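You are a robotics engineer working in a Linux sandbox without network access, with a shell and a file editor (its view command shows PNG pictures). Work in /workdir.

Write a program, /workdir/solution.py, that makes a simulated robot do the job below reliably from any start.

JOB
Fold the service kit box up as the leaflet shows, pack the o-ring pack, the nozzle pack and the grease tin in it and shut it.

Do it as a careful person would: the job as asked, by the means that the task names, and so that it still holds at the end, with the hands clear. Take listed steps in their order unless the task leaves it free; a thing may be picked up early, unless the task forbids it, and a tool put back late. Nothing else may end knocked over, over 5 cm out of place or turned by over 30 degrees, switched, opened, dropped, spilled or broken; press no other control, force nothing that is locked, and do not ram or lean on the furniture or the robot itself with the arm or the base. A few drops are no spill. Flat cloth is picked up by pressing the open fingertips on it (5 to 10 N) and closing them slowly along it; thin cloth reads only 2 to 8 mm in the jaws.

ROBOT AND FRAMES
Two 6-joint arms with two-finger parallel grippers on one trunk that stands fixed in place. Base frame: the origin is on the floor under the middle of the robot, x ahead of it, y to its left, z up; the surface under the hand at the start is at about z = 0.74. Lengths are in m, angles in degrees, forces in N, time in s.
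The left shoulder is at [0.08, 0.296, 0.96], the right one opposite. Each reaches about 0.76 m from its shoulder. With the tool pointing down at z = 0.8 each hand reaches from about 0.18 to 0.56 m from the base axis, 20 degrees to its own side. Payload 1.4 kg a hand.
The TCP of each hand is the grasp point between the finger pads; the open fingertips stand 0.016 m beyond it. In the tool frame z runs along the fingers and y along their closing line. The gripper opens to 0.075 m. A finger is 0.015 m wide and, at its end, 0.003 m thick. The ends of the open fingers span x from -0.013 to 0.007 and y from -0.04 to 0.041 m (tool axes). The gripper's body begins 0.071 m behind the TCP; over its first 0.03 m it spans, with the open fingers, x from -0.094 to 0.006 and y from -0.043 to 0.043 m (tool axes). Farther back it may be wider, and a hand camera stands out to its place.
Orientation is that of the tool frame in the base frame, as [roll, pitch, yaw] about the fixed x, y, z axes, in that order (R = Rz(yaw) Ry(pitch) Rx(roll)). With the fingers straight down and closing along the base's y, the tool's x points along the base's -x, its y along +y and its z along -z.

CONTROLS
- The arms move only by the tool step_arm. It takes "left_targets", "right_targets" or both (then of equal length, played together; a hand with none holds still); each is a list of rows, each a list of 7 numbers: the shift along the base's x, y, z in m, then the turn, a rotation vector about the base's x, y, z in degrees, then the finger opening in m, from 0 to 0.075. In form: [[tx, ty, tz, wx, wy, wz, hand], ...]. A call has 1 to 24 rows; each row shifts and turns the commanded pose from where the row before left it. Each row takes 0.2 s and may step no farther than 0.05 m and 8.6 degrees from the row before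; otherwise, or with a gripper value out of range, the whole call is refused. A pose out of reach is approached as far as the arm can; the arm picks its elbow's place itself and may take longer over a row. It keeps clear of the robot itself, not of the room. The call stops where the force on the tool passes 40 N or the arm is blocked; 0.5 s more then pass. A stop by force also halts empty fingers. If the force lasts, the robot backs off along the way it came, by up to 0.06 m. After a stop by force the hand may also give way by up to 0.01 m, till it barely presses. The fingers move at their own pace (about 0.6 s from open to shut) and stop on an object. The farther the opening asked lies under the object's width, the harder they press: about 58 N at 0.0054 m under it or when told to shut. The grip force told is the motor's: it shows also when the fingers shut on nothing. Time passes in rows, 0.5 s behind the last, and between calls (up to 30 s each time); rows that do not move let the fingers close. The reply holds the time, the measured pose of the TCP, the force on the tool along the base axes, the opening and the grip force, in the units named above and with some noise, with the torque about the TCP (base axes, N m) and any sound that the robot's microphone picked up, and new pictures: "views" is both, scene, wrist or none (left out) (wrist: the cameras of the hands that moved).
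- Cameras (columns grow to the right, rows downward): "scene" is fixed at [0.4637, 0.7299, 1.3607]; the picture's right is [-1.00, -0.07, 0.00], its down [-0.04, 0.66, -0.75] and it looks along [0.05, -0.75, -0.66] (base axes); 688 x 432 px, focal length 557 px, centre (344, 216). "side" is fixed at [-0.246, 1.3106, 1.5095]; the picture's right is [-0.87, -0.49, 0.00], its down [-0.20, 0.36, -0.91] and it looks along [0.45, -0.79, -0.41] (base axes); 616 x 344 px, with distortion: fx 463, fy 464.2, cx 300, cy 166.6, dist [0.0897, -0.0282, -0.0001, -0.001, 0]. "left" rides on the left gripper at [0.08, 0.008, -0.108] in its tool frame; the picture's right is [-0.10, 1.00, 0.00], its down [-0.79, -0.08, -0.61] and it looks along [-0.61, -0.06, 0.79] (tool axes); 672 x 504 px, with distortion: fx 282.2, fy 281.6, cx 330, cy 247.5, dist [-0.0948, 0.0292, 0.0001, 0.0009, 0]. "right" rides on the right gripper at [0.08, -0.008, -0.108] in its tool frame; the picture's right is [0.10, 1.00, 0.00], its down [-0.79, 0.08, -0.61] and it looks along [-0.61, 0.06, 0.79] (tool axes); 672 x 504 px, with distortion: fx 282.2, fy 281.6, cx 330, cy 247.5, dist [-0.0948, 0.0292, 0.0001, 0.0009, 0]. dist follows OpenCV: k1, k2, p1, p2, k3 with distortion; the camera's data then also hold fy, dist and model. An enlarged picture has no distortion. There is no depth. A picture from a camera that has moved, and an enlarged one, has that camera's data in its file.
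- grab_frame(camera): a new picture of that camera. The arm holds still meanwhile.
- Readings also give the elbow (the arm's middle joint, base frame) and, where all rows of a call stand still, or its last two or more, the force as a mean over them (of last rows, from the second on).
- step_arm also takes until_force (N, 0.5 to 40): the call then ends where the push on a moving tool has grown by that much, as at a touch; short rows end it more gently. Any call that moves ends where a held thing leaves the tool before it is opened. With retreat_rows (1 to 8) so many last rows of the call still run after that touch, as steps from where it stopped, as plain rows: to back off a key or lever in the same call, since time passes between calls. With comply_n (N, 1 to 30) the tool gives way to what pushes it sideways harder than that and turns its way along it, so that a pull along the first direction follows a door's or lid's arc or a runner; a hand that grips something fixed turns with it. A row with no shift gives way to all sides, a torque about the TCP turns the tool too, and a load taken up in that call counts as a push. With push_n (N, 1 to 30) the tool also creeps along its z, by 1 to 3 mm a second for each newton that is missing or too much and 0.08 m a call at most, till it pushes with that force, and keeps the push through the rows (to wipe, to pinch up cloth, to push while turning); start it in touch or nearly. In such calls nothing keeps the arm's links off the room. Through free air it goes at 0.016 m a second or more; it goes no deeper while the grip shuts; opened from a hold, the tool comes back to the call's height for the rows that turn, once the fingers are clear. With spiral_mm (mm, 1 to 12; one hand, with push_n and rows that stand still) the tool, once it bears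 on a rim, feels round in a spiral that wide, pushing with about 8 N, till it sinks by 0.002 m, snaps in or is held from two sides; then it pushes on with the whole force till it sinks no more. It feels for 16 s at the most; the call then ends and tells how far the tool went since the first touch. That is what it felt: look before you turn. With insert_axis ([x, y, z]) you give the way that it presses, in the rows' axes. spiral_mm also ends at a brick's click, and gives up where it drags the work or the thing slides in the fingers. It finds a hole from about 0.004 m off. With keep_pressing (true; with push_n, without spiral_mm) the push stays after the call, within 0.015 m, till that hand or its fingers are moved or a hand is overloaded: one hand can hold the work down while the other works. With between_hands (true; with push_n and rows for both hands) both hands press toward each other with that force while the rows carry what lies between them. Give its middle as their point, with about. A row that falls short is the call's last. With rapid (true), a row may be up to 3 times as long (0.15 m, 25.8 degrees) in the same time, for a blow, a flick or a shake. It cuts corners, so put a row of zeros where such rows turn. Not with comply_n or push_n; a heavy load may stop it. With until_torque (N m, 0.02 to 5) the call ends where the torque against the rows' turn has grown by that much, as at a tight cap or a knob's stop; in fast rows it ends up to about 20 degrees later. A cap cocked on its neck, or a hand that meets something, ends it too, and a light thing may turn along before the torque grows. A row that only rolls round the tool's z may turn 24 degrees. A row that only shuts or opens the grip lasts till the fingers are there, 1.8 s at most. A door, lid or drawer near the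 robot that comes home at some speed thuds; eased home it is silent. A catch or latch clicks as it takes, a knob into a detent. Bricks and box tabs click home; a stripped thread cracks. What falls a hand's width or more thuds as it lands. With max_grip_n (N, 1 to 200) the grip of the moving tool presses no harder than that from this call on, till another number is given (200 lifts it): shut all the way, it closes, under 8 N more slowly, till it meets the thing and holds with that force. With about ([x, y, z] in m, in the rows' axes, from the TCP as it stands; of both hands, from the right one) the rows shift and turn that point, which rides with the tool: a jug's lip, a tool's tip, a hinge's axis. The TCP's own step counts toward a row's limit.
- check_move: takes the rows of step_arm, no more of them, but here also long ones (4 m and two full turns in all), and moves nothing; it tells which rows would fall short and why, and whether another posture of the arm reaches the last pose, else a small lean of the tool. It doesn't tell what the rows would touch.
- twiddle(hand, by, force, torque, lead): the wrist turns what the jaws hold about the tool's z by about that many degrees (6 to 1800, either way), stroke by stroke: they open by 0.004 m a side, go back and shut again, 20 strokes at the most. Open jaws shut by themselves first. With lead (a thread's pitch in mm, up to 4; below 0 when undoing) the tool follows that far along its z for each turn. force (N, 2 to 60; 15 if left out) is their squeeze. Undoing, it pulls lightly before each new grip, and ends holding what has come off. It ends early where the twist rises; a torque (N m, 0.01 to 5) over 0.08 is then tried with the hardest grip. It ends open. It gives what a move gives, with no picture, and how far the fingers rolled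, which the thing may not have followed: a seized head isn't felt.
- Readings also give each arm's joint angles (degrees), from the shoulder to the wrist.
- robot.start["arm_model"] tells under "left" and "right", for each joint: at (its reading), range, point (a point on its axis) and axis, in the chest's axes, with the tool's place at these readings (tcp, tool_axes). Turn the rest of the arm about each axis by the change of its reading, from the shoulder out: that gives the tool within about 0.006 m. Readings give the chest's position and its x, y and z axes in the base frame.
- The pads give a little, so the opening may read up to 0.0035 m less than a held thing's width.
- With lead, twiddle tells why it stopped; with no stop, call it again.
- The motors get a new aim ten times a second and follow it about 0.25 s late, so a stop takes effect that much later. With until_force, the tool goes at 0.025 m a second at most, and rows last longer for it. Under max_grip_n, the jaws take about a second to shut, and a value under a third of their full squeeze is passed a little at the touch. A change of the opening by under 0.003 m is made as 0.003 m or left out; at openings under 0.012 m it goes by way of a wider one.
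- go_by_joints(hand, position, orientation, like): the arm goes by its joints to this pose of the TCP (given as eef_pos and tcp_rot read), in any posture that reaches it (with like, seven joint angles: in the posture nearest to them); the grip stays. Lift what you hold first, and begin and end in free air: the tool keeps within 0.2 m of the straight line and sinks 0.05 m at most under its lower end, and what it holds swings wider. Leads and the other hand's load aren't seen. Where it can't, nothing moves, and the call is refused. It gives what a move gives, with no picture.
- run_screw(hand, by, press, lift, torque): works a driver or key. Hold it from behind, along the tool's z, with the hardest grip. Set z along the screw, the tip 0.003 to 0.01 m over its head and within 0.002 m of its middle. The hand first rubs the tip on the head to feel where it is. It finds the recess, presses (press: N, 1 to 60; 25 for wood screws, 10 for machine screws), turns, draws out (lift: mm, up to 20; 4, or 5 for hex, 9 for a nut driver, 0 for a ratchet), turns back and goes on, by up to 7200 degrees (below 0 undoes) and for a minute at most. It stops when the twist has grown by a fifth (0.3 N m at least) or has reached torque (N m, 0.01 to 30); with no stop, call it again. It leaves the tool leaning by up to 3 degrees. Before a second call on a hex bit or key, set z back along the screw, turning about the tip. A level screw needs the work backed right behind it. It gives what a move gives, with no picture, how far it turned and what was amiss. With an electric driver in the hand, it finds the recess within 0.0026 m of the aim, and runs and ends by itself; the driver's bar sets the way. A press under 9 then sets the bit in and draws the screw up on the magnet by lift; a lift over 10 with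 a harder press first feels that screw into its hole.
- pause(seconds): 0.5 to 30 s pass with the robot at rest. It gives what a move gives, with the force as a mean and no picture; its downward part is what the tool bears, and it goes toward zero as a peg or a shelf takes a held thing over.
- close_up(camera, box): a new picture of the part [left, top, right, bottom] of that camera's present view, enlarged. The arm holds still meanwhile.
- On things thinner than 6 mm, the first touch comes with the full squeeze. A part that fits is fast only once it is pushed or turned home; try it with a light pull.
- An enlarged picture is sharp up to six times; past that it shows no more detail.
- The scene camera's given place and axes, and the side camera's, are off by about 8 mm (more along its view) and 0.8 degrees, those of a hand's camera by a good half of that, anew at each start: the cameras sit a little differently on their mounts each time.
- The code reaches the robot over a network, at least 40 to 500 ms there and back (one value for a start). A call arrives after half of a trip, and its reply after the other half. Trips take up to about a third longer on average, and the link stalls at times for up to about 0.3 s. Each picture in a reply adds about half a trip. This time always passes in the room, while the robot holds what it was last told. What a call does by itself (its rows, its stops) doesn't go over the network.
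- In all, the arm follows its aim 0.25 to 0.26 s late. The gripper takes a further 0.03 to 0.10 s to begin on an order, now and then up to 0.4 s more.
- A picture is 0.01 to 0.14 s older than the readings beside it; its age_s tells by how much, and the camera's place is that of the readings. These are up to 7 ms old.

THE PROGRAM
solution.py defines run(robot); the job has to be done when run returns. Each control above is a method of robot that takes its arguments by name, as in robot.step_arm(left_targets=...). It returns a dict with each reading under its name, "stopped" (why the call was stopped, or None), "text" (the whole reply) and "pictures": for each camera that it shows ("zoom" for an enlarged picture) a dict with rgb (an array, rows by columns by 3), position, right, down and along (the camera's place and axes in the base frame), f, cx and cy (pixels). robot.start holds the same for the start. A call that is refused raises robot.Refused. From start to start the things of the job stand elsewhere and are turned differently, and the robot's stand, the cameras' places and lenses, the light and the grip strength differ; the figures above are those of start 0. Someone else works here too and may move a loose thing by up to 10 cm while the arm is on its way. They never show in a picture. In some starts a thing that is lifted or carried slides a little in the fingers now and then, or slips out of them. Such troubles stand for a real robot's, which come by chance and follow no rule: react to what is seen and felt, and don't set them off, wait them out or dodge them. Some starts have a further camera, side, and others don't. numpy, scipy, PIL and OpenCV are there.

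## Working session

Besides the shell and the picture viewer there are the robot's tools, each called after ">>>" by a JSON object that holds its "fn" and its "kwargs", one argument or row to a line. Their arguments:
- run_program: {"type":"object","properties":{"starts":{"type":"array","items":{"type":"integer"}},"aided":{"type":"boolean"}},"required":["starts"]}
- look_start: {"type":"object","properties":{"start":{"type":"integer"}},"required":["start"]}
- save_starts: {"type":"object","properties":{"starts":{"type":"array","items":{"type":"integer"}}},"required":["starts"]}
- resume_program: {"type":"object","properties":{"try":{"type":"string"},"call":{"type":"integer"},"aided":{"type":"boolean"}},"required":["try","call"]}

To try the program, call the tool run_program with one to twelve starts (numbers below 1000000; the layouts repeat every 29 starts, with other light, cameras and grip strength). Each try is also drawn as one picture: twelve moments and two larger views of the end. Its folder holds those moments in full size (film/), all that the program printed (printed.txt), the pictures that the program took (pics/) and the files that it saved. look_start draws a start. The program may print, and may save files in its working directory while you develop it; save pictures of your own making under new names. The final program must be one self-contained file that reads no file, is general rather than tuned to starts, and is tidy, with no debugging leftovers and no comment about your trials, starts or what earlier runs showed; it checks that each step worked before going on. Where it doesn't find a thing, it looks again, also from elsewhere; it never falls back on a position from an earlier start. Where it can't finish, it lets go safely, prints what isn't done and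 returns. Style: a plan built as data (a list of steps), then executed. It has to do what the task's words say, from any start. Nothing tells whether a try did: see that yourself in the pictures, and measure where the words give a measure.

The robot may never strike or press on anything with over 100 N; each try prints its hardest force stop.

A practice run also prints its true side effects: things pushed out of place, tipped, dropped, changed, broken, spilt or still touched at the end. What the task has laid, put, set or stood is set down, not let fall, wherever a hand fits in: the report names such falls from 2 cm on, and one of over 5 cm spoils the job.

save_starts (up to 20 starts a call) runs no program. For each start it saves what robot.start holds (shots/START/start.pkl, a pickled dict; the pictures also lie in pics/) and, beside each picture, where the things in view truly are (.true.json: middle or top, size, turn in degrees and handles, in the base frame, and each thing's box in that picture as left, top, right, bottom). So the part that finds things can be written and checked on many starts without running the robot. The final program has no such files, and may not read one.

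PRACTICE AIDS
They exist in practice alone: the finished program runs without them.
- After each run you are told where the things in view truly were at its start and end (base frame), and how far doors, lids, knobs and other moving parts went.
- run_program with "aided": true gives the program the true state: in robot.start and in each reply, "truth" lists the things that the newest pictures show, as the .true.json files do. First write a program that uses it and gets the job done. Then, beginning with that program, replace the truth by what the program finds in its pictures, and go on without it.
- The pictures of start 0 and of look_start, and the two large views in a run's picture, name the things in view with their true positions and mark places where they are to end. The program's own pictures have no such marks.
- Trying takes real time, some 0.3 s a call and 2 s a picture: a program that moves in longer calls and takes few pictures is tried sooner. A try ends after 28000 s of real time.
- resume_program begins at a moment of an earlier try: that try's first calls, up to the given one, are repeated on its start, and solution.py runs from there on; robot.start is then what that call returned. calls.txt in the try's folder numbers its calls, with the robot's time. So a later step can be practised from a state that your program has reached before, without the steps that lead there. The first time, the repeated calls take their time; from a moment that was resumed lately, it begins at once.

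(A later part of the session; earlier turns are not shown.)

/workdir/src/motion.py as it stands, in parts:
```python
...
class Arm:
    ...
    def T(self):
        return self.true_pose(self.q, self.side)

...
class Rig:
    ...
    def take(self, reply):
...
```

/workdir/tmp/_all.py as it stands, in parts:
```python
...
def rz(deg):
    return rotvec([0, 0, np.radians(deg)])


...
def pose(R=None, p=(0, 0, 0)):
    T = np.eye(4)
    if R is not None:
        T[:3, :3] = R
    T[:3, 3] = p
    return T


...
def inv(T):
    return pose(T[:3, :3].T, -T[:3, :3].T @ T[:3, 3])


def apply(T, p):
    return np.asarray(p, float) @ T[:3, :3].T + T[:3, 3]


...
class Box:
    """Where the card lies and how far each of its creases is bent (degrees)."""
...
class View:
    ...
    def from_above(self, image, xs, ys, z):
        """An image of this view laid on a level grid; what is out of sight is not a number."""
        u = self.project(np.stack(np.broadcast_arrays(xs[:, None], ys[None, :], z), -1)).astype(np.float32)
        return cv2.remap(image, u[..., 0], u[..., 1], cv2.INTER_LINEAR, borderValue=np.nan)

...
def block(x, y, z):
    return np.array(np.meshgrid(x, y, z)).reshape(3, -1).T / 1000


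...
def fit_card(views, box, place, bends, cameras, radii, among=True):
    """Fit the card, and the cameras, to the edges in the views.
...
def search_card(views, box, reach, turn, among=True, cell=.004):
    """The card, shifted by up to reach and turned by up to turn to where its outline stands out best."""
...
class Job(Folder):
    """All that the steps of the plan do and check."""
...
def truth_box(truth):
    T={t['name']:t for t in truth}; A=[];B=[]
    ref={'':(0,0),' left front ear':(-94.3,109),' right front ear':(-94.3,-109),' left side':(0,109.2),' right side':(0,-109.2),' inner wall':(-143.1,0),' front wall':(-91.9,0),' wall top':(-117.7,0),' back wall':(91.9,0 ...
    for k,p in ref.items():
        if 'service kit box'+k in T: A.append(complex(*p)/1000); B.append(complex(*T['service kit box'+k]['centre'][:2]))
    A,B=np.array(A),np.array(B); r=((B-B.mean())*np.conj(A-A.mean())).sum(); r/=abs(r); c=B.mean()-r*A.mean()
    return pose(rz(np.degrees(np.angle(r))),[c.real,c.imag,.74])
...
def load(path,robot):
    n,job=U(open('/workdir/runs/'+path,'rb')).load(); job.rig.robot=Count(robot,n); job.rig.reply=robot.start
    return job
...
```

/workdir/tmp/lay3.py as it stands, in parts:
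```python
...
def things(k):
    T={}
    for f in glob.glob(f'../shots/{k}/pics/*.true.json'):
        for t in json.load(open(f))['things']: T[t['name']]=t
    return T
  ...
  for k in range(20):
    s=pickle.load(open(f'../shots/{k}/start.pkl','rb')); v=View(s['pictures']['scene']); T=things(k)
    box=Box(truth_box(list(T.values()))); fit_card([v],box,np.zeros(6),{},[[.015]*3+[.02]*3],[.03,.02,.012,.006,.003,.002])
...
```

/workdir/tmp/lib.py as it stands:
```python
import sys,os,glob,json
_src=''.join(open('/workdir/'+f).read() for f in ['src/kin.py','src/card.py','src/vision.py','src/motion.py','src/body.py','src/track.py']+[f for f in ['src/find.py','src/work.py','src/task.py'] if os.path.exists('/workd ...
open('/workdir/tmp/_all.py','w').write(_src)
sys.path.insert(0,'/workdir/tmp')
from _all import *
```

>>> {"fn": "run_program", "kwargs": {
  "starts": [6,12],
  "aided": true
}}

```text
start 6: the program ran to its end; ended at 303 s after 209 calls; force stops 0; side effects: tee pile was pushed out of place; picture: runs/054_start6/film.png
truly, at the start (base frame, m): service kit box middle [0.465, -0.056, 0.741], turned -77.0 degrees; o-ring pack middle [0.579, 0.168, 0.749], turned -129.0 degrees; service kit box inside top [0.467, -0.055, 0.743], turned -77.0 degrees; nozzle pack middle [0.683, -0.324, 0.749], turned 108.0 degrees; grease tin middle [0.598, -0.257, 0.749], turned 93.0 degrees; service kit box left front ear middle [0.349, 0.029, 0.741], turned to -0.0 degrees (shut 90.0, open 0.0); service kit box inner wall middle [0.326, -0.089, 0.741], turned to -0.0 degrees (shut 90.0, open 0.0); service kit box wall top middle [0.351, -0.083, 0.741], turned to -0.0 degrees (shut 90.0, open 0.0); service kit box right front ear middle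 [0.399, -0.184, 0.741], turned to -0.0 degrees (shut 90.0, open 0.0); service kit box front wall middle [0.376, -0.077, 0.741], turned to -0.0 degrees (shut 90.0, open 0.0); service kit box left side middle [0.44, 0.05, 0.741], turned to 0.0 degrees (shut 90.0, open 0.0); service kit box right side middle [0.491, -0.162, 0.741], turned to 0.0 degrees (shut 90.0, open 0.0); service kit box left back ear middle [0.529, 0.071, 0.741], turned to 0.0 degrees (shut 90.0, open 0.0); service kit box back wall middle [0.555, -0.035, 0.741], turned to -0.0 degrees (shut 90.0, open 0.0); service kit box right back ear middle [0.579, -0.141, 0.741], turned to 0.0 degrees (shut 90.0, open 0.0); service kit box left lid wing middle [0.619, 0.082, 0.741], turned to 0.0 degrees (shut 90.0, open 0.0)
truly, at the end (base frame, m): service kit box middle [0.405, -0.01, 0.742], turned -89.0 degrees; o-ring pack middle [0.481, 0.268, 0.749], turned -34.0 degrees; service kit box inside top [0.407, -0.01, 0.743], turned -89.0 degrees; nozzle pack middle [0.683, -0.324, 0.749], turned 108.0 degrees; grease tin middle [0.376, -0.316, 0.749], turned 136.0 degrees; service kit box right front ear middle [0.314, -0.122, 0.742], turned to 0.1 degrees (shut 90.0, open 0.0); service kit box left front ear middle [0.308, 0.096, 0.742], turned to 0.2 degrees (shut 90.0, open 0.0); service kit box left side middle [0.402, 0.099, 0.741], turned to -0.0 degrees (shut 90.0, open 0.0); service kit box right side middle [0.408, -0.119, 0.741], turned to -0.0 degrees (shut 90.0, open 0.0); service kit box inner wall middle [0.262, -0.014, 0.742], turned to -0.0 degrees (shut 90.0, open 0.0); service kit box wall top middle [0.287, -0.013, 0.742], turned to -0.0 degrees (shut 90.0, open 0.0); service kit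 box front wall middle [0.313, -0.013, 0.742], turned to 0.0 degrees (shut 90.0, open 0.0); service kit box left back ear middle [0.493, 0.101, 0.742], turned to 0.2 degrees (shut 90.0, open 0.0); service kit box right back ear middle [0.499, -0.117, 0.742], turned to 0.1 degrees (shut 90.0, open 0.0); folded work t-shirt middle [0.484, 0.478, 0.769], turned -126.0 degrees; folded work t-shirt middle [0.488, 0.465, 0.749], turned -124.0 degrees
truly, parts that move: service kit box left front ear turns from 90 (shut) to 0 (open) degrees: -0 at the start, -0 to 0.2 on the way, 0.2 at the end; service kit box inner wall turns from 90 (shut) to 0 (open) degrees: -0 at the start, -0 to -0 on the way, -0 at the end; service kit box wall top turns from 90 (shut) to 0 (open) degrees: -0 at the start, -0 to -0 on the way, -0 at the end; service kit box right front ear turns from 90 (shut) to 0 (open) degrees: -0 at the start, -0 to 0.1 on the way, 0.1 at the end; service kit box front wall turns from 90 (shut) to 0 (open) degrees: -0 at the start, -0 to -0 on the way, 0 at the end; service kit box left side turns from 90 (shut) to 0 (open) degrees: 0 at the start, 0 to 0 on the way, -0 at the end; service kit box right side turns from 90 (shut) to 0 (open) degrees: 0 at the start, 0 to 0.1 on the way, -0 at the end; service kit box left back ear turns from 90 (shut) to 0 (open) degrees: 0 at the start, 0 to 0.2 on the way, 0.2 at the end
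 1.5 -6.3] -2 m0.52 tilt0 !noz[-10.5  -4.3] -4 m0.78 tilt0 !gre[-7.5 -3.3] 0 m0.72 tilt0
[4] make room for folding call 56 real144
    o-ring pack m0.80 [576. 183. 740.] 53
  look79 cpu0.5 t124 trust1.00 box[404.4   0.6] 2.7  || off[  0.6 -10.6] -1.0 true:  !o-r[ 8.4 -7.4] -1 m0.36 tilt27 !noz[-10.6  -3.4] -2 m0.78 tilt0 !gre[-7.6 -3.4] 0 m0.75 tilt0
    o-ring pack m0.53 [631. 358. 740.] 6
    o-ring pack m0.44 [592. 380. 740.] 87
    o-ring pack m0.46 [542. 340. 740.] 87
    o-ring pack m0.51 [666. 363. 740.] -7
  look106 cpu0.5 t170 trust1.00 box[404.3   0.5] 2.7  || off[  0.7 -10.5] -1.0 true:  !o-r[ -4.7 -46.5] -26 m0.39 tilt0 !noz[-9.7 -3.5] -2 m0.79 tilt0 !gre[-7.7 -3.5] 0 m0.73 tilt0
    o-ring pack m0.53 [549. 336. 740.] 0
    o-ring pack m0.38 None 
    o-ring pack m0.41 None 
    o-ring pack m0.55 [573. 352. 740.] 48
  look126 cpu0.5 t193 trust0.99 box[403.9   0.6] 2.8  || off[  1.1 -10.6] -1.0 true:  !o-r[-93.1 -73.4] -82 m0.38 tilt0 !noz[-10.1  -3.4] -2 m0.79 tilt0 !gre[-7.1 -2.4] 0 m0.74 tilt0
    grease tin m0.75 [ 609. -241.  740.] 0
  look145 cpu0.5 t222 trust0.99 box[404.4   0.4] 2.7  || off[  0.6 -10.4] -1.0 true:  !o-r[-92.6 -73.6] -82 m0.40 tilt0 !noz[-10.6  -3.6] -2 m0.79 tilt0 !gre[-5.6 -1.6] 0 m0.74 tilt0
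    grease tin m0.81 [ 542. -209.  740.] 0
  look167 cpu0.5 t253 trust0.99 box[404.3   0.6] 2.8  || off[  0.7 -10.6] -1.0 true:  !o-r[-92.7 -73.4] -82 m0.39 tilt0 !noz[-10.7  -4.4] -2 m0.79 tilt0 !gre[-8.7  2.6] 0 m0.78 tilt0
[5] calibrate close to the blank call 167 real430
  survey [4, 4] [1, 0] [0.4 0.3 0.1 0.2 0.2 0.1 0.3 0.2]
calibrate close to the blank: the left hand does not reach [0.4 0.1 0.8]
  look181 cpu0.5 t269 trust0.99 box[404.3   0.3] 2.7  || off[  0.7 -10.3] -1.0 true:  !o-r[-92.7 -73.7] -82 m0.39 tilt0 !noz[-10.7  -2.7] -2 m0.78 tilt0 !gre[-8.7  2.3] 0 m0.77 tilt0
  survey [4, 4] [2, 0] [0.4 0.3 0.1 0.2 0.2 0.1 0.3 0.2]
calibrate close to the blank: the left hand does not reach [0.4 0.1 0.8]
  look195 cpu0.5 t286 trust0.99 box[404.5   0.4] 2.7  || off[  0.5 -10.4] -1.0 true:  !o-r[-92.5 -73.6] -82 m0.39 tilt0 !noz[-10.5  -3.6] -2 m0.79 tilt0 !gre[-8.5  2.4] 0 m0.77 tilt0
  survey [4, 4] [3, 0] [0.4 0.3 0.1 0.2 0.2 0.1 0.3 0.2]
calibrate close to the blank: the left hand does not reach [0.4 0.1 0.8]
  look209 cpu0.6 t302 trust0.99 box[404.4   0.3] 2.7  || off[  0.6 -10.3] -1.0 true:  !o-r[-92.6 -73.7] -82 m0.39 tilt0 !noz[-10.6  -2.7] -2 m0.79 tilt0 !gre[-8.6  2.3] 0 m0.77 tilt0
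FAILED calibrate close to the blank

start 12: the program ran to its end; ended at 233 s after 162 calls; force stops 2, the hardest at 40 N; side effects: none; picture: runs/054_start12/film.png
truly, at the start (base frame, m): service kit box middle [0.439, -0.152, 0.741], turned -105.0 degrees; o-ring pack middle [0.258, 0.051, 0.749], turned -33.0 degrees; service kit box inside top [0.44, -0.152, 0.743], turned -105.0 degrees; nozzle pack middle [0.326, -0.313, 0.749], turned -179.0 degrees; grease tin middle [0.54, -0.359, 0.749], turned -15.0 degrees; service kit box left front ear middle [0.376, -0.022, 0.741], turned to -0.0 degrees (shut 90.0, open 0.0); service kit box inner wall middle [0.3, -0.115, 0.741], turned to 0.0 degrees (shut 90.0, open 0.0); service kit box wall top middle [0.325, -0.122, 0.741], turned to -0.0 degrees (shut 90.0, open 0.0); service kit box front wall middle [0.35, -0.128, 0.741], turned to -0.0 degrees (shut 90.0, open 0.0); service kit box right front ear middle [0.319, -0.233, 0.741], turned to -0.0 degrees (shut 90.0, open 0.0); service kit box left side middle [0.467, -0.047, 0.741], turned to 0.0 degrees (shut 90.0, open 0.0); service kit box right side middle [0.41, -0.257, 0.741], turned to 0.0 degrees (shut 90.0, open 0.0); service kit box right back ear middle [0.498, -0.281, 0.741], turned to 0.0 degrees (shut 90.0, open 0.0); service kit box left back ear middle [0.555, -0.07, 0.741], turned to 0.0 degrees (shut 90.0, open 0.0); adjusting knob middle [0.455, -0.62, 0.853], turned -90.0 degrees; service kit box back wall middle [0.527, -0.176, 0.741], turned to -0.0 degrees (shut 90.0, open 0.0)
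truly, at the end (base frame, m): service kit box middle [0.384, -0.005, 0.742], turned -93.0 degrees; o-ring pack middle [0.492, 0.33, 0.749], turned 0.0 degrees; service kit box inside top [0.386, -0.005, 0.743], turned -93.0 degrees; nozzle pack middle [0.326, -0.313, 0.749], turned -179.0 degrees; grease tin middle [0.54, -0.359, 0.749], turned -15.0 degrees; service kit box right front ear middle [0.285, -0.109, 0.742], turned to 0.1 degrees (shut 90.0, open 0.0); service kit box left front ear middle [0.296, 0.109, 0.742], turned to 0.2 degrees (shut 90.0, open 0.0); service kit box right side middle [0.379, -0.114, 0.741], turned to -0.0 degrees (shut 90.0, open 0.0); service kit box left side middle [0.39, 0.104, 0.741], turned to -0.0 degrees (shut 90.0, open 0.0); service kit box right back ear middle [0.47, -0.118, 0.742], turned to 0.6 degrees (shut 90.0, open 0.0); service kit box wall top middle [0.267, 0.001, 0.742], turned to 0.0 degrees (shut 90.0, open 0.0); service kit box front wall middle [0.293, 0.0, 0.742], turned to 0.1 degrees (shut 90.0, open 0.0); service kit box inner wall middle [0.241, 0.003, 0.742], turned to 0.0 degrees (shut 90.0, open 0.0); service kit box left back ear middle [0.481, 0.099, 0.742], turned to 0.6 degrees (shut 90.0, open 0.0); folded work t-shirt middle [0.428, 0.506, 0.769], turned -89.0 degrees; folded work t-shirt middle [0.435, 0.508, 0.749], turned -91.0 degrees
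truly, parts that move: service kit box left front ear turns from 90 (shut) to 0 (open) degrees: -0 at the start, -0 to 0.2 on the way, 0.2 at the end; service kit box inner wall turns from 90 (shut) to 0 (open) degrees: 0 at the start, 0 to 0 on the way, 0 at the end; service kit box wall top turns from 90 (shut) to 0 (open) degrees: -0 at the start, -0 to -0 on the way, 0 at the end; service kit box front wall turns from 90 (shut) to 0 (open) degrees: -0 at the start, -0 to 0.1 on the way, 0.1 at the end; service kit box right front ear turns from 90 (shut) to 0 (open) degrees: -0 at the start, -0 to 0.1 on the way, 0.1 at the end; service kit box left side turns from 90 (shut) to 0 (open) degrees: 0 at the start, 0 to 0 on the way, -0 at the end; service kit box right side turns from 90 (shut) to 0 (open) degrees: 0 at the start, 0 to 0.2 on the way, -0 at the end; service kit box right back ear turns from 90 (shut) to 0 (open) degrees: 0 at the start, 0 to 0.6 on the way, 0.6 at the end
315.  740.] 2
    grease tin m0.74 [ 549. -362.  740.] 0
[2] clear the blank's way call 30 real64
    o-ring pack m0.81 [266.  46. 740.] 146
  call 48 ["left hand out of reach, approached as far as the arm can: row 1 (row 1: the arm can't take that pose from this posture; short by 0.0 m and 3.0 degrees)"]
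  look54 cpu0.6 t73 trust1.00 box[ 446.1 -153.7] -15.0  || off[-7.1  1.7] 0.0 true:  !o-r[ -85.9 -125.7] 44 m0.44 tilt0
[3] lay the blank straight call 54 real119
  call 65 ['stopped in row 16 (left hand): the force on the tool passed its limit at 40 N (the readings are from after the stop); the commanded pose is now the measured one']
lay the blank straight: stopped in row 16 (left hand): the force on the tool passed its limit at 40 N (the readings are from after the stop); the commanded pose is now the measured one
  look75 cpu1.2 t107 trust1.00 box[420.  -68.2] -11.7  || off[-8.   1.2] 0.2 true:  !o-r[ -82.  -135.2] 76 m0.47 tilt0
  look89 cpu0.8 t133 trust1.00 box[401.8 -24.4] -6.1  || off[-7.8  1.4] -0.2 true:  !o-r[ -82.2 -135.4] 76 m0.34 tilt0
  look102 cpu0.5 t156 trust1.00 box[392.2  -6.6] -3.1  || off[-8.2  1.6] 0.2 true:  !o-r[ -81.8 -135.6] 76 m0.32 tilt0
  call 109 ['stopped in row 4 (right hand): the force on the tool passed its limit at 40 N (the readings are from after the stop); the commanded pose is now the measured one']
lay the blank straight: stopped in row 4 (right hand): the force on the tool passed its limit at 40 N (the readings are from after the stop); the commanded pose is now the measured one
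  look119 cpu0.5 t182 trust1.00 box[391.9  -6.6] -3.0  || off[-7.9  1.6] 0.1 true:  !o-r[ -82.1 -135.6] 76 m0.33 tilt0
[5] calibrate close to the blank call 119 real287
  survey [4, 4] [1, 0] [0.2 0.1 0.2 0.2 0.2 0.2 0.3 0.2]
calibrate close to the blank: the left hand does not reach [0.4 0.  0.8]
  look133 cpu0.5 t198 trust1.00 box[391.9  -6.6] -3.0  || off[-7.9  1.6] 0.1 true:  !o-r[ -82.1 -135.6] 76 m0.33 tilt0
  survey [4, 4] [2, 0] [0.2 0.1 0.2 0.2 0.2 0.2 0.3 0.2]
calibrate close to the blank: the left hand does not reach [0.4 0.  0.8]
  look148 cpu0.5 t216 trust1.00 box[392.5  -6.4] -3.0  || off[-8.5  1.4] 0.1 true:  !o-r[ -81.5 -135.4] 76 m0.33 tilt0
  survey [4, 4] [3, 0] [0.2 0.1 0.2 0.2 0.2 0.2 0.3 0.2]
calibrate close to the blank: the left hand does not reach [0.4 0.  0.8]
  look162 cpu0.5 t232 trust1.00 box[392.4  -6.4] -3.0  || off[-8.4  1.4] 0.1 true:  !o-r[ -81.6 -135.4] 76 m0.33 tilt0
FAILED calibrate close to the blank
```

```bash
cd /workdir; head -22 runs/054_start6/printed.txt | cut -c1-260; echo; head -12 runs/054_start12/printed.txt | cut -c1-260; ls runs/054_start6/; ls runs/054_start6/pics | wc -l; stat -c '%y %n' runs/054_start*/printed.txt
```

```text
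[0] find the blank call 0 real0
  survey [4, 4] [0, 0] [0.4 0.3 0.1 0.2 0.2 0.1 0.3 0.2]
  surveyed t38 trust0.00 box[465.3 -44.2] 14.6  || off[ -0.3 -11.8] -1.2 true: 
[1] find the things to pack call 27 real63
    o-ring pack m0.51 [577. 185. 740.] 53
    nozzle pack m0.77 [ 691. -310.  740.] 110
    grease tin m0.76 [ 604. -244.  740.] 0
[3] lay the blank straight call 30 real67
  look43 cpu0.8 t63 trust0.99 box[419.9  -8.7] 6.1  || off[  0.1 -11.3] -1.5 true:  !o-r[ 2.9 -4.7] -2 m0.59 tilt0 !noz[-7.1 -4.7] -2 m0.80 tilt0 !gre[-6.1 -2.7] 0 m0.73 tilt0
  look56 cpu0.5 t86 trust0.99 box[404.5   0.7] 2.7  || off[  0.5 -10.7] -1.0 true:  !o-r[ 1.5 -6.3] -2 m0.52 tilt0 !noz[-10.5  -4.3] -4 m0.78 tilt0 !gre[-7.5 -3.3] 0 m0.72 tilt0
[4] make room for folding call 56 real144
    o-ring pack m0.80 [576. 183. 740.] 53
  look79 cpu0.5 t124 trust1.00 box[404.4   0.6] 2.7  || off[  0.6 -10.6] -1.0 true:  !o-r[ 8.4 -7.4] -1 m0.36 tilt27 !noz[-10.6  -3.4] -2 m0.78 tilt0 !gre[-7.6 -3.4] 0 m0.75 tilt0
    o-ring pack m0.53 [631. 358. 740.] 6
    o-ring pack m0.44 [592. 380. 740.] 87
    o-ring pack m0.46 [542. 340. 740.] 87
    o-ring pack m0.51 [666. 363. 740.] -7
  look106 cpu0.5 t170 trust1.00 box[404.3   0.5] 2.7  || off[  0.7 -10.5] -1.0 true:  !o-r[ -4.7 -46.5] -26 m0.39 tilt0 !noz[-9.7 -3.5] -2 m0.79 tilt0 !gre[-7.7 -3.5] 0 m0.73 tilt0
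    o-ring pack m0.53 [549. 336. 740.] 0
    o-ring pack m0.38 None 
    o-ring pack m0.41 None 
    o-ring pack m0.55 [573. 352. 740.] 48

[0] find the blank call 0 real0
  survey [4, 4] [0, 0] [0.2 0.1 0.2 0.2 0.2 0.2 0.3 0.2]
  surveyed t38 trust0.00 box[ 446. -154.] -15.1  || off[-7.  2.] 0.1 true: 
[1] find the things to pack call 27 real58
    o-ring pack m0.76 [266.  50. 740.] 147
    nozzle pack m0.80 [ 334. -315.  740.] 2
    grease tin m0.74 [ 549. -362.  740.] 0
[2] clear the blank's way call 30 real64
    o-ring pack m0.81 [266.  46. 740.] 146
  call 48 ["left hand out of reach, approached as far as the arm can: row 1 (row 1: the arm can't take that pose from this posture; short by 0.0 m and 3.0 degrees)"]
  look54 cpu0.6 t73 trust1.00 box[ 446.1 -153.7] -15.0  || off[-7.1  1.7] 0.0 true:  !o-r[ -85.9 -125.7] 44 m0.44 tilt0
[3] lay the blank straight call 54 real119
calls.txt
ck_0.pkl
ck_1.pkl
ck_2.pkl
ck_3.pkl
ck_4.pkl
ck_5.pkl
film
film.png
look_0043.jpg
look_0043.pkl
look_0056.jpg
look_0056.pkl
look_0079.jpg
look_0079.pkl
look_0106.jpg
look_0106.pkl
look_0126.jpg
look_0126.pkl
look_0145.jpg
look_0145.pkl
look_0167.jpg
look_0167.pkl
look_0181.jpg
look_0181.pkl
look_0195.jpg
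look_0195.pkl
look_0209.jpg
look_0209.pkl
pics
printed.txt
solution.py
164
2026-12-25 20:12:32.990261015 +0000 runs/054_start12/printed.txt
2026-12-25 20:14:55.384176448 +0000 runs/054_start6/printed.txt
```

View /workdir/runs/054_start6/film.png

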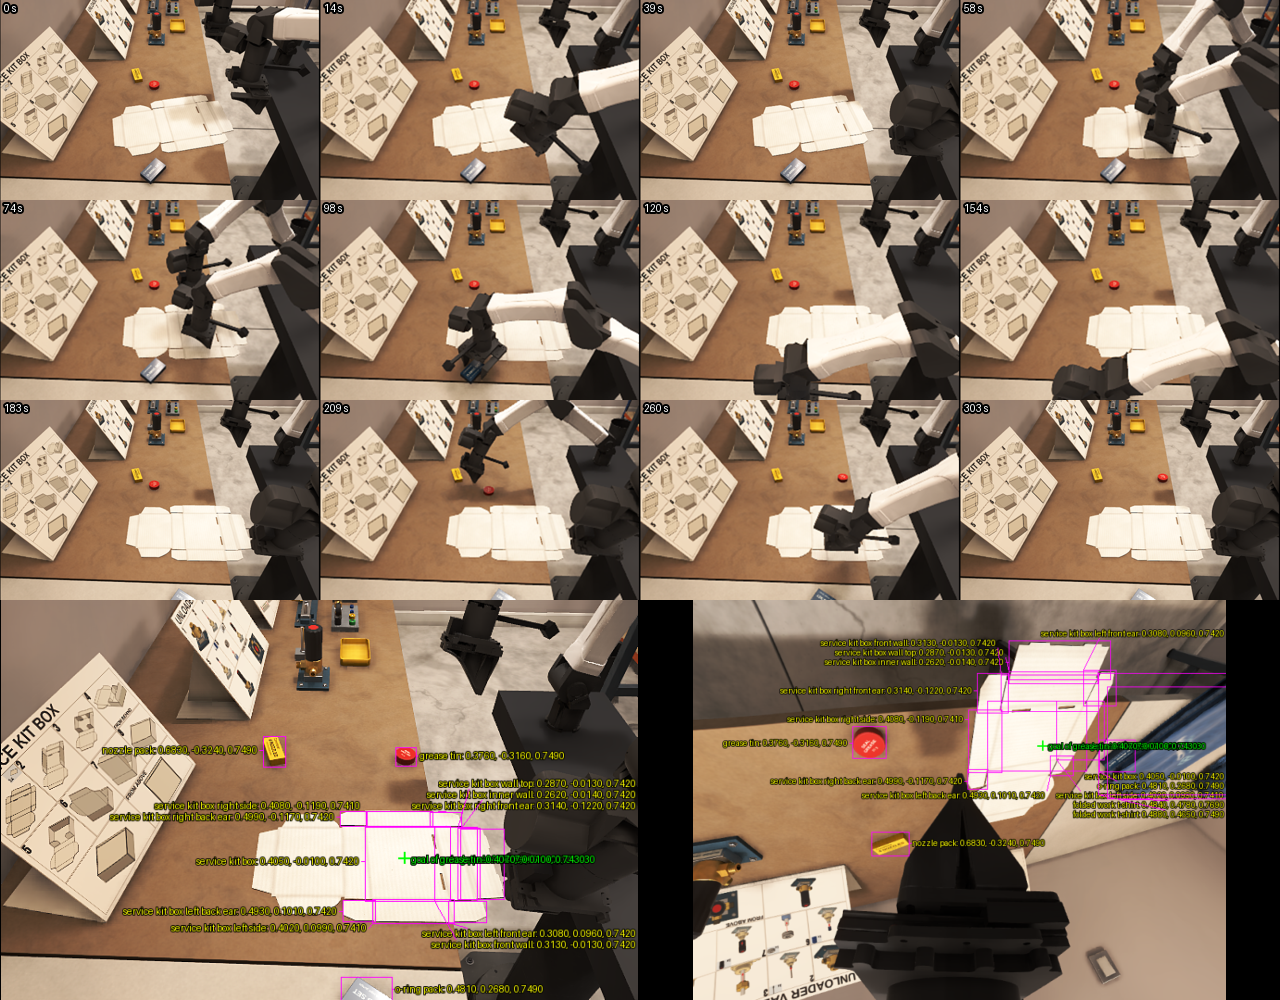

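```bash
cd /workdir; python3 -c "
import cv2,numpy as np
a=[cv2.imread(f) for f in ['runs/054_start6/look_0079.jpg','runs/054_start12/look_0054.jpg']]
cv2.imwrite('tmp/a.png',np.vstack(a))"; sed -n 55,68p runs/054_start12/calls.txt; sed -n 102,111p runs/054_start12/calls.txt; ls runs/054_start12/film
```

```text
55 77.8 s step_arm
56 79.7 s step_arm
57 80.8 s step_arm
58 81.9 s step_arm
59 84.7 s step_arm
60 86.5 s step_arm
61 87.8 s step_arm
62 88.9 s step_arm
63 90.0 s step_arm
64 91.9 s step_arm
65 95.6 s step_arm
66 97.8 s step_arm
67 100.0 s step_arm
68 102.9 s step_arm
102 156.6 s close_up
103 160.0 s step_arm
104 161.9 s step_arm
105 163.0 s step_arm
106 165.7 s step_arm
107 167.7 s step_arm
108 168.8 s step_arm
109 170.2 s step_arm
110 172.3 s step_arm
111 174.5 s step_arm
00_0s.png
01_14s.png
02_35s.png
03_45s.png
04_62s.png
05_85s.png
06_103s.png
07_128s.png
08_153s.png
09_172s.png
10_202s.png
11_233s.png
```

View /workdir/tmp/a.png

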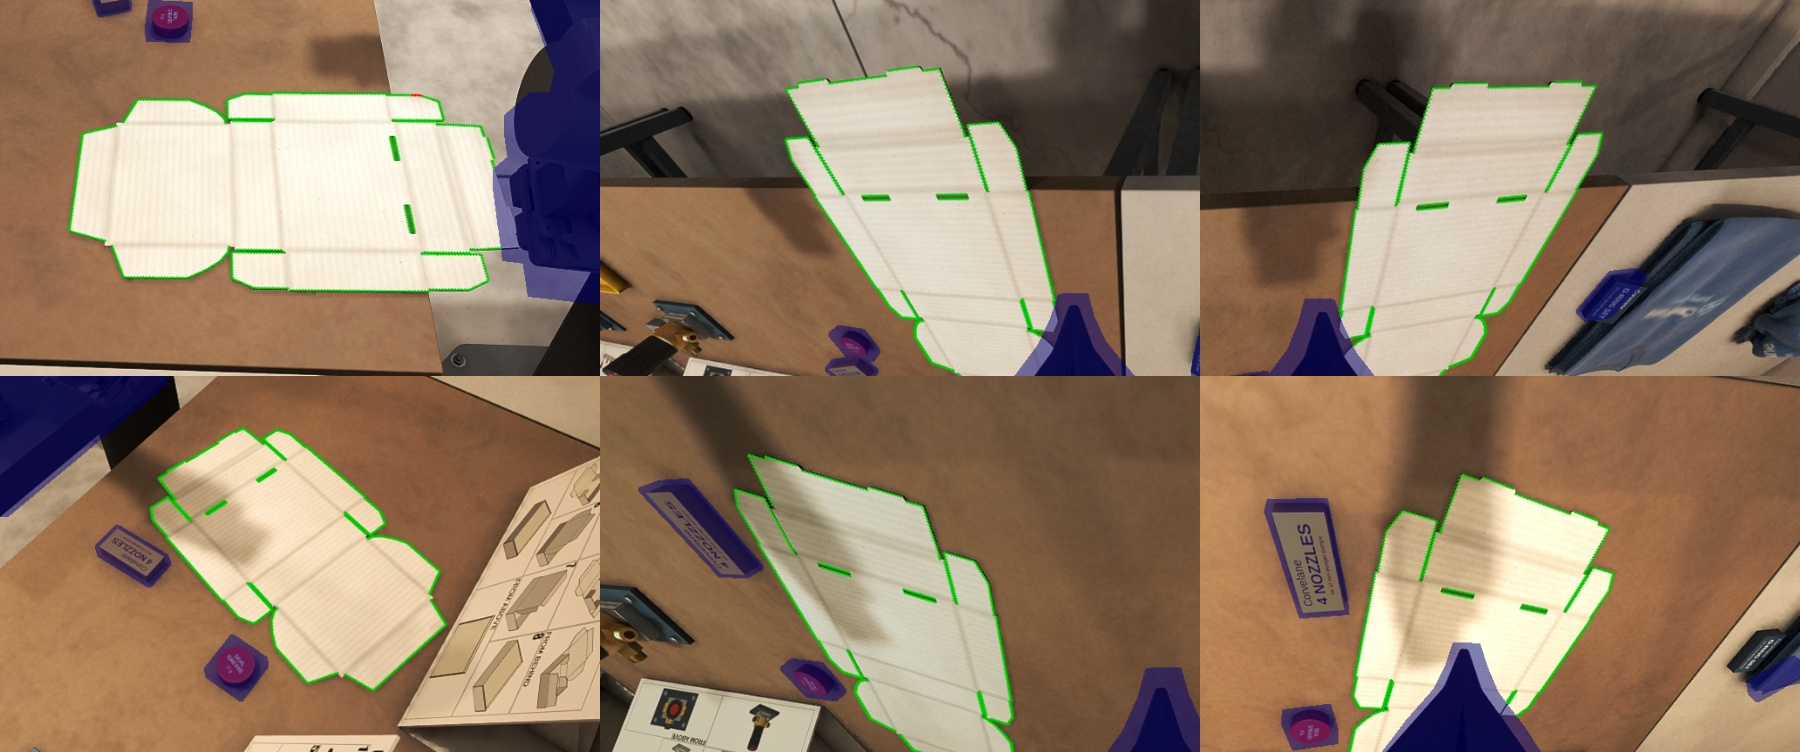

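View /workdir/runs/054_start12/film.png

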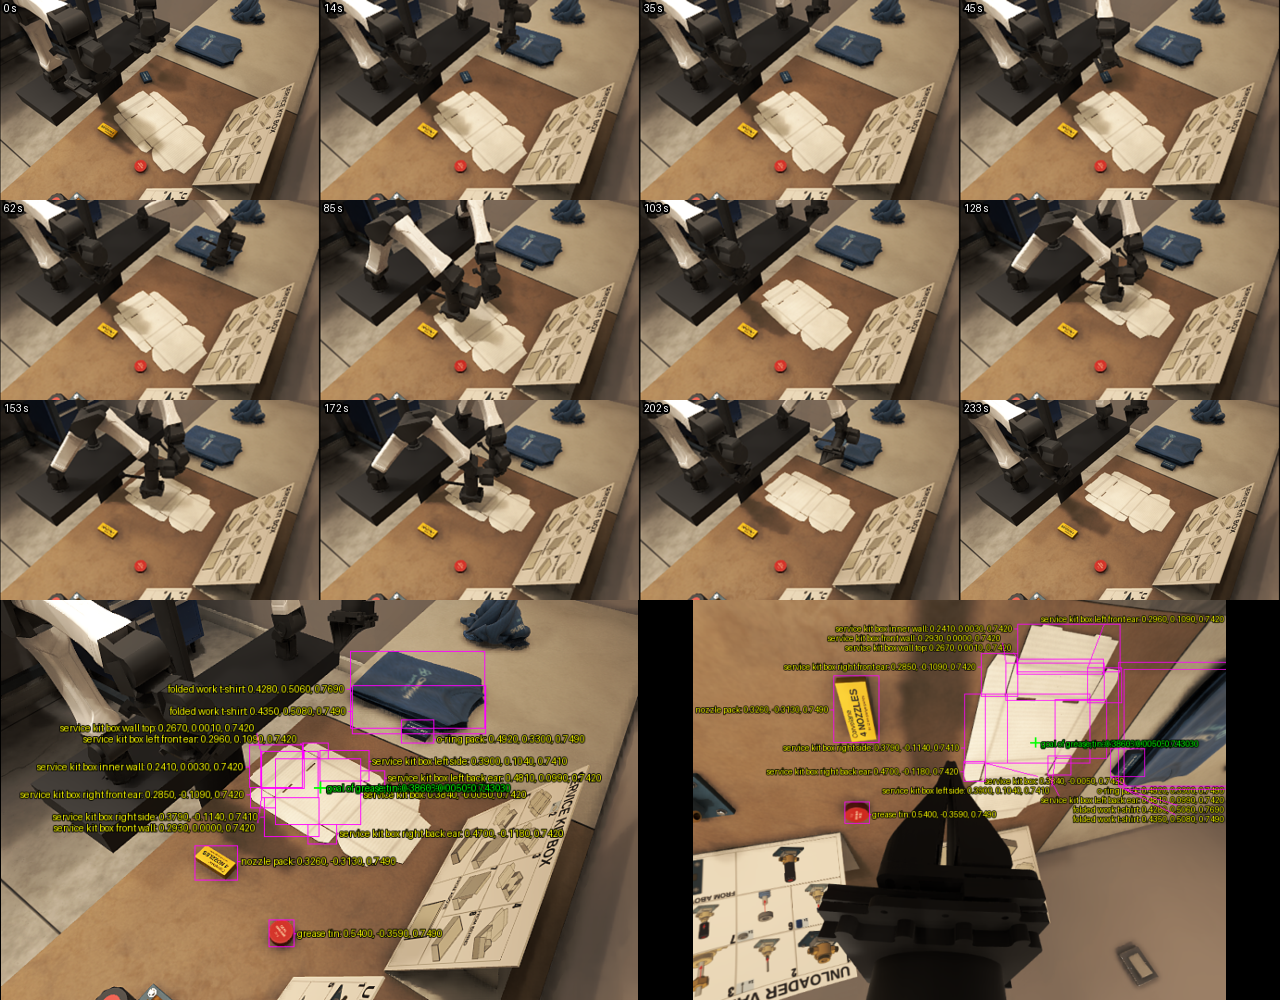

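```bash
cd /workdir/tmp; cat > t1.py <<'E'
from lib import *
from lay3 import things
tiles=[]
for k in range(20):
    s=pickle.load(open(f'../shots/{k}/start.pkl','rb')); T=things(k); tb=Box(truth_box(list(T.values())))
    out=f'{k}'
    for f in glob.glob(f'../shots/{k}/pics/*.true.json'):
        for t in json.load(open(f))['things']:
            if 'shirt' in t['name'] and t['centre'][2]<.755:
                c=apply(pose(rz(t['yaw']),t['centre']),block(np.array([-500,500])*t['size'][0],np.array([-500,500])*t['size'][1],0))
                out=f"{k} {t['centre']} {t['size']} {t['yaw']} near corners {c[np.argsort(c[:,1])[:2],:2].ravel()*1000}"
    print(out)
    class R:
        start=s
        def grab_frame(self,camera): return dict(pictures=s['pictures'])
    job=Job(R()); v=job.eyes.take('left'); b=search_card([v],Box(pose(None,(.39,0,.74))),.22,44)
    fit_card([v],b,np.zeros(6),{},[[.015]*3+[.05]*3],[.015,.01,.006,.003,.002]); v.T=tb.T@inv(b.T)@v.T
    xs=np.arange(.72,0.15,-.002); ys=np.arange(.52,.12,-.002)
    im=np.stack([v.from_above(v.rgb[...,c].astype(np.float32),xs,ys,.745) for c in (2,1,0)],-1); im=np.nan_to_num(im).astype(np.uint8).copy()
    px=lambda x,y:(int((.52-y)/.002),int((.72-x)/.002))
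    for x in (.3,.4,.5,.6): cv2.line(im,px(x,.52),px(x,.12),(0,255,255),1)
    for y in (.2,.3,.4): cv2.line(im,px(.72,y),px(.15,y),(0,255,255),1)
    cv2.putText(im,str(k),(5,20),0,.7,(0,255,0),2); tiles.append(im)
cv2.imwrite('a.png',np.vstack([np.hstack(tiles[i:i+7]+[np.zeros_like(tiles[0])]*(i==14)) for i in range(0,20,7)]))
E
python3 t1.py
```

```text
0
1
2
3
4
5
6
7
8
9
10
11
12
13
14
15
16
17
18
19
```

View /workdir/tmp/a.png

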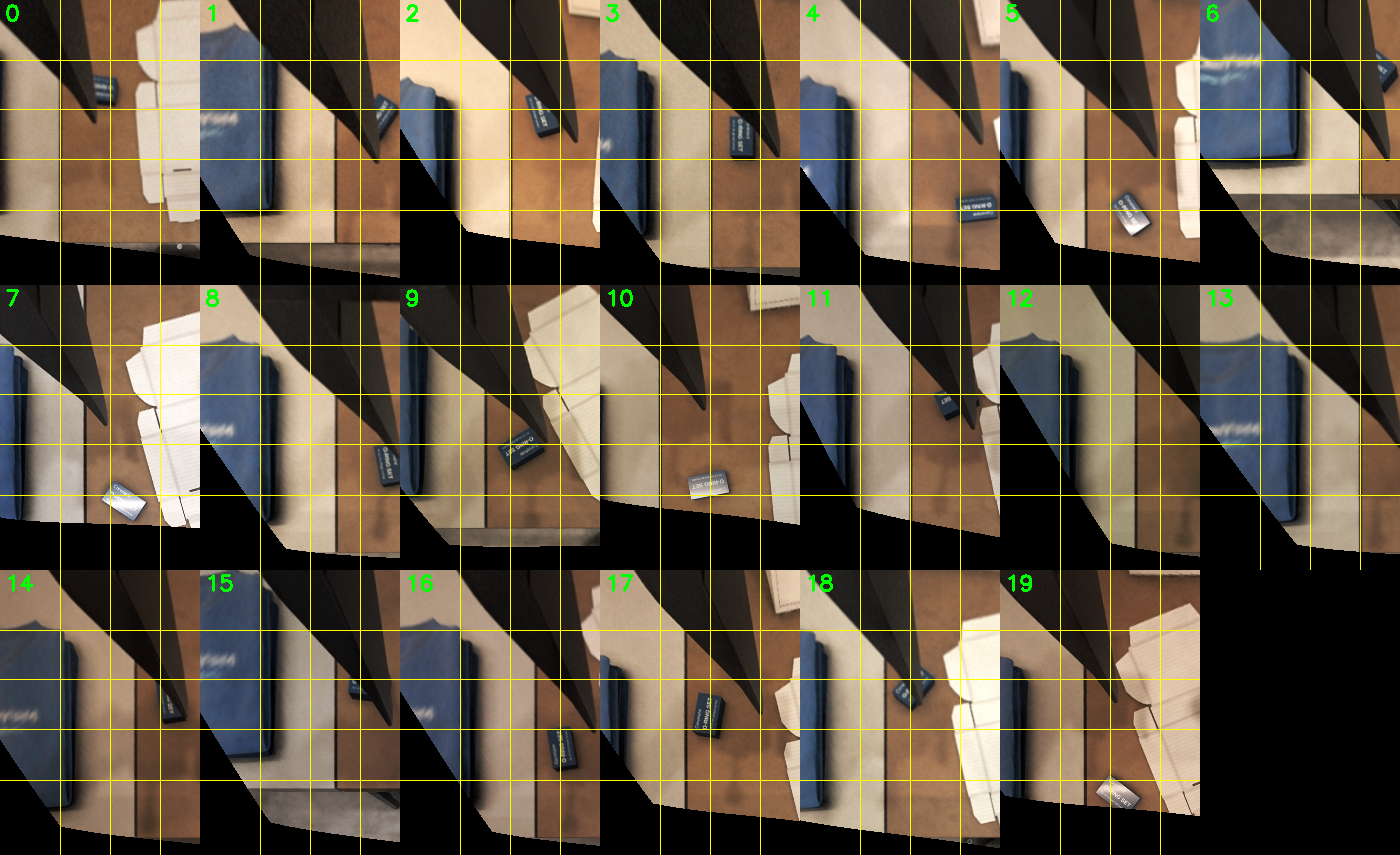

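```bash
cd /workdir; for r in 026 028 032 050; do echo "## $r"; sed -n '/^def run(robot)/,$p' runs/${r}_start2/solution.py | cut -c1-240; cat runs/${r}_start2/printed.txt | cut -c1-200 | head -24; done
```

```text
## 026
def run(robot):
    rig,box=load('010_start2/ck_cal.pkl',robot); f=Folder(rig,box)
    f.hold('right',0,-112,20); f.say('hold','right')
    f.tilt_by_edge('left'); f.let_go('right'); f.park('right'); f.say('tilted'); f.box.angles['right side']=15; f.look('look')
    f.park('left')
    r=f.take_side('right'); f.say(f'taken {r:.1f}','right')
    f.hold('left',0,112,20); f.say('hold','left')
    f.tilt_by_side('right',r); f.say('tilted','right'); f.park('left')
    f.set_side('right'); f.park('right'); f.say('set'); f.box.angles['left side']=20; f.look('look')
    r=f.take_side('left'); f.say(f'taken {r:.1f}','left'); f.set_side('left'); f.park('left'); f.say('set'); f.look('look')
    save('sides',rig,f.box)
    f.hold('right',0,-55); f.say('hold','right')
    for end in ('front','back'):
        f.set_ear('left',end,155); f.say(end)
    f.park('left'); f.let_go('right'); f.park('right'); f.look('look')
    save('ears',rig,f.box)
hold [  -3.1 -114.4    3. ] F[ -0.1  -0.1 -17.4] o69.0  box[-0.  -0.  -0.5] -4 t0
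tilted RS=8 box[ 0.4 -5.  -0.5] -5 t0
look box[367.1  -6. ] -4.6 RS=8
taken 36.6 [  -2.3 -110.8   31.3] F[ 0.1  1.1 -1.7] o1.8 RS=48 box[-0.3  4.4  0.5] -5 t0
hold [ -3.8 114.4   2.6] F[ -0.2   0.  -17.4] o69.0 RS=48 box[-0.4  5.4 -0.5] -5 t0
tilted [  -2.1 -108.8   31.6] F[ 0.3  1.  -2.5] o1.8 LS=12 RS=48 box[-0.5  6.4 -0.5] -5 t0
set RS=83 LS=12 box[-4.   0.1  0.5] -4 t0
look box[363.1  -6. ] -4.0 LS=12 RS=83
taken 32.7 [ -0.2 109.9  28.1] F[-0.2 -1.5 -1.7] o1.8 LS=50 RS=83 box[ 2.   0.5 -0.5] -4 t0
set RS=83 LS=83 box[-1.2  3.3  0.5] -4 t0
look box[362.1  -3. ] -4.0 LS=83 RS=83
checkpoint sides call 110
hold [ -4.8 -60.    3.2] F[  0.    0.2 -18.2] o71.8 RS=83 LS=83 box[-0.   0.3 -0.5] -4 t0
pinched [-57.   82.7  26.9] F[ 1.2 -2.2 -0.7] o19.3 RS=83 LS=103 box[ 0.3 -4.6 -0.5] -6 t0
front RS=83 LS=134 box[-1.6 -5.8 -0.5] -5 t0
pinched [42.1 78.4 26. ] F[-1.5 -1.4 -1. ] o19.3 RS=82 LS=102 box[-2.6 -5.9 -0.5] -5 t0
back RS=82 LS=125 box[-2.5 -6.9 -0.5] -5 t0
look box[359.1 -10. ] -5.1 LS=83 RS=82
checkpoint ears call 139
## 028
def run(robot):
    rig,box=load('026_start2/ck_sides.pkl',robot); f=Folder(rig,box)
    for h in HANDS:
      for end,x in (('front',60),('back',-15)):
            f.hold(OTHER[h],x,-55*SIGN[h]); f.crease_ear(h,end); f.say('creased')
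            f.set_ear(h,end,155); f.say(end)
            rig.go(h,*f.rise(h,.1)); f.let_go(OTHER[h]); f.park(h); f.look('look')
    f.park('left'); save('ears',rig,f.box)
creased LFE=30 RS=83 LS=83 box[-1.   0.3 -0.5] -4 t0
pinched [-51.1  72.5  29.9] F[ 1.1 -0.8 -2.1] o20.9 LFE=157 LS=88 RS=83 box[-0.9 -1.7 -0.5] -4 t0
front LFE=90 RS=83 LS=85 box[-0.9 -1.7 -0.5] -4 t0
look box[361.1  -6. ] -4.6 LS=83 LFE=88 RS=82
creased LBE=31 RS=82 LS=84 LFE=88 box[ 0.1 -0.6 -0.5] -5 t0
pinched [40.2 66.7 28.3] F[-1.  -0.1 -1. ] o22.8 LBE=152 RS=82 LS=86 LFE=88 box[ 0.1 -0.6 -0.5] -5 t0
back LBE=91 RS=82 LS=84 LFE=88 box[ 0.1 -1.6 -0.5] -5 t0
look box[361.1  -8. ] -4.6 LS=84 LFE=88 LBE=91 RS=82
creased LBE=91 RFE=30 LS=84 RS=83 LFE=88 box[ 1.   0.5 -0.5] -5 t0
pinched [-53.6 -72.2  29.5] F[ 2.   0.7 -1.1] o21.4 LBE=91 RFE=157 RS=92 LS=84 LFE=88 box[ 1.9  1.5 -0.5] -4 t0
front LBE=91 RFE=94 LS=84 RS=83 LFE=88 box[ 1.9  1.5 -0.5] -4 t0
look box[363.1  -7. ] -4.6 LS=84 LFE=88 LBE=91 RS=83 RFE=94
creased RBE=29 LS=83 LFE=78 LBE=91 RS=84 RFE=94 box[-2.1  1.2 -0.5] -4 t0
pinched [ 41.4 -67.   28.6] F[-1.1  0.3 -1. ] o22.8 RBE=149 LS=83 RS=84 LFE=78 LBE=91 RFE=94 box[-3.2  2.1 -0.5] -4 t0
back RBE=89 LS=83 LFE=78 LBE=91 RS=83 RFE=94 box[-3.2  2.1 -0.5] -4 t0
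look box[360.1  -5. ] -3.4 LS=83 LFE=78 LBE=91 RS=83 RFE=94 RBE=89
checkpoint ears call 211
## 032
def run(robot):
    rig,box=load('028_start2/ck_ears.pkl',robot); f=Folder(rig,box)
    dev_shift(f,'left',(.488,.232),-163,(.50,.30),45)
    dev_shift(f,'right',(.469,-.18),25,(.44,-.30),36)
    dev_shift(f,'right',(.334,-.26),0,(.31,-.30),47); f.park('right')
    f.approach('left',f.on_side('left',{},20,0,.02)); rig.grip('left',0.); f.swing_side('left',83,100,20,0)
    f.carry('left',pose(rz(-90),(.40,.058,.74))); f.say('turned','left'); rig.grip('left',.02); f.park('left'); f.look('look')
    save('turned',rig,f.box)
    f.pin('right',0,0); f.say('pin','right')
    f.lift_edge('left',69.1,94.7,9); f.say('lifted'); f.park('left'); f.park('right'); f.look('look')
    save('lifted',rig,f.box)
grip 0.0437
grip 0.0357
grip 0.0453
turned [71.  -0.2 29.2] F[ 1.   0.4 -1.6] o2.1 LS=92 LBE=91 LFE=78 RFE=94 RBE=89 RS=83 box[-13.8  -0.    4.5] -90 t3
look box[373.1  59. ] -88.9 LS=83 LFE=78 LBE=91 RS=83 RFE=94 RBE=89
checkpoint turned call 262
pin [-5.1 -4.2  0.2] F[  0.   -0.  -17.9] o0.0 RBE=89 RS=83 LBE=91 RFE=94 LS=84 LFE=78 box[ 0.  -0.  -0.5] -89 t0
in [  1.7 161.1   0.4] F[-0.5 -8.4 -2.7] o60.7 RBE=89 RS=83 LFE=78 LBE=91 RFE=94 LS=84 box[ 0.  -0.  -0.5] -89 t0
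top [  0.2 127.5  64.3] F[-1.2 -5.1 -4.2] o60.5 IW=13 WT=14 FW=32 RFE=94 LFE=78 RBE=89 RS=83 LBE=91 LS=84 box[-0.1 -5.  -0.5] -88 t0
lifted FW=13 RBE=89 RS=83 LBE=91 RFE=94 LS=84 LFE=78 box[-1.1 -5.  -0.5] -88 t0
look box[372.1  53. ] -88.3 FW=13 LS=83 LFE=78 LBE=91 RS=83 RFE=94 RBE=89
checkpoint lifted call 283
## 050
def run(robot):
    rig,box=load('047_start2/ck_tray.pkl',robot); f=Folder(rig,box)
    f.approach('left',f.on_front(.035)); rig.grip('left',0.); f.carry('left',pose(rz(-90),(.365,.12,.74)),.003); f.look('look')
    f.raise_back(); f.say('raised','right'); f.say('','left')
    save('raised',rig,f.box)
    f.set_wing('left',18,74); f.say('far'); f.look('look')
    f.take_wing('right',27); f.set_wing('right',27,55); f.say('near'); f.look('look')
    save('wings',rig,f.box)
    f.bend_tuck(); f.say('tuck'); f.park('right'); rig.grip('left',.035); f.park('left'); f.look('look')
    save('tuck',rig,f.box)
look box[365.1 119. ] -90.0 FW=90 WT=83 IW=98 LS=89 LFE=94 LBE=89 RS=89 RFE=90 RBE=88
at [ 110.6 -191.7   96.8] F[-0.1 -0.   0.1] o40.3 WT=83 IW=98 FW=90 RS=89 LS=89 RBE=88 LBE=89 box[-1.   6.  23.5] 270 t20
raised [ 114.1 -188.6   87.6] F[-0.6  1.6  1.3] o1.8 WT=83 IW=98 FW=90 LW=17 RS=89 LS=89 L=9 RBE=88 LBE=89 BW=21 box[ 3.  -2.   5.5] 270 t2
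 [ 2.5 65.3 25.7] F[-0.4 -0.1 -1.3] o8.7 WT=83 IW=98 FW=90 LW=17 RS=89 LS=89 L=9 RBE=88 LBE=89 BW=21 box[ 4.  -2.   5.5] 270 t2
checkpoint raised call 450
over [ 57.2 -93.7 141.4] F[0.4 0.9 1.1] o1.8 WT=83 IW=98 FW=90 LW=148 T=-5 L=11 RS=89 LS=89 LBE=89 BW=64 RBE=88 box[1.  2.  1.5] -89 t0
far WT=83 IW=98 FW=90 RS=89 LS=89 LW=88 RBE=88 LBE=89 BW=30 box[2.  1.  0.5] -90 t1
look box[367.1 120. ] -89.4 FW=90 WT=83 IW=98 BW=30 LS=89 LFE=94 LBE=89 LW=88 RS=89 RFE=90 RBE=88
Traceback (most recent call last):
  File "solution.py", line 1202, in run
    f.take_wing('right',27); f.set_wing('right',27,55); f.say('near'); f.look('look')
    ~~~~~~~~~~~^^^^^^^^^^^^
  File "solution.py", line 1014, in take_wing
    self.rig.reach("right", self.on_wing(side, angle, back, .04, 0, tip).moved(lag), within=.002)
    ~~~~~~~~~~~~~~^^^^^^^^^^^^^^^^^^^^^^^^^^^^^^^^^^^^^^^^^^^^^^^^^^^^^^^^^^^^^^^^^^^^^^^^^^^^^^^
  File "solution.py", line 430, in reach
    self.go(hand, *ways, speed=speed)
    ~~~~~~~^^^^^^^^^^^^^^^^^^^^^^^^^^
  File "solution.py", line 426, in go
    return self.move({hand: ways}, speed, **options)
```

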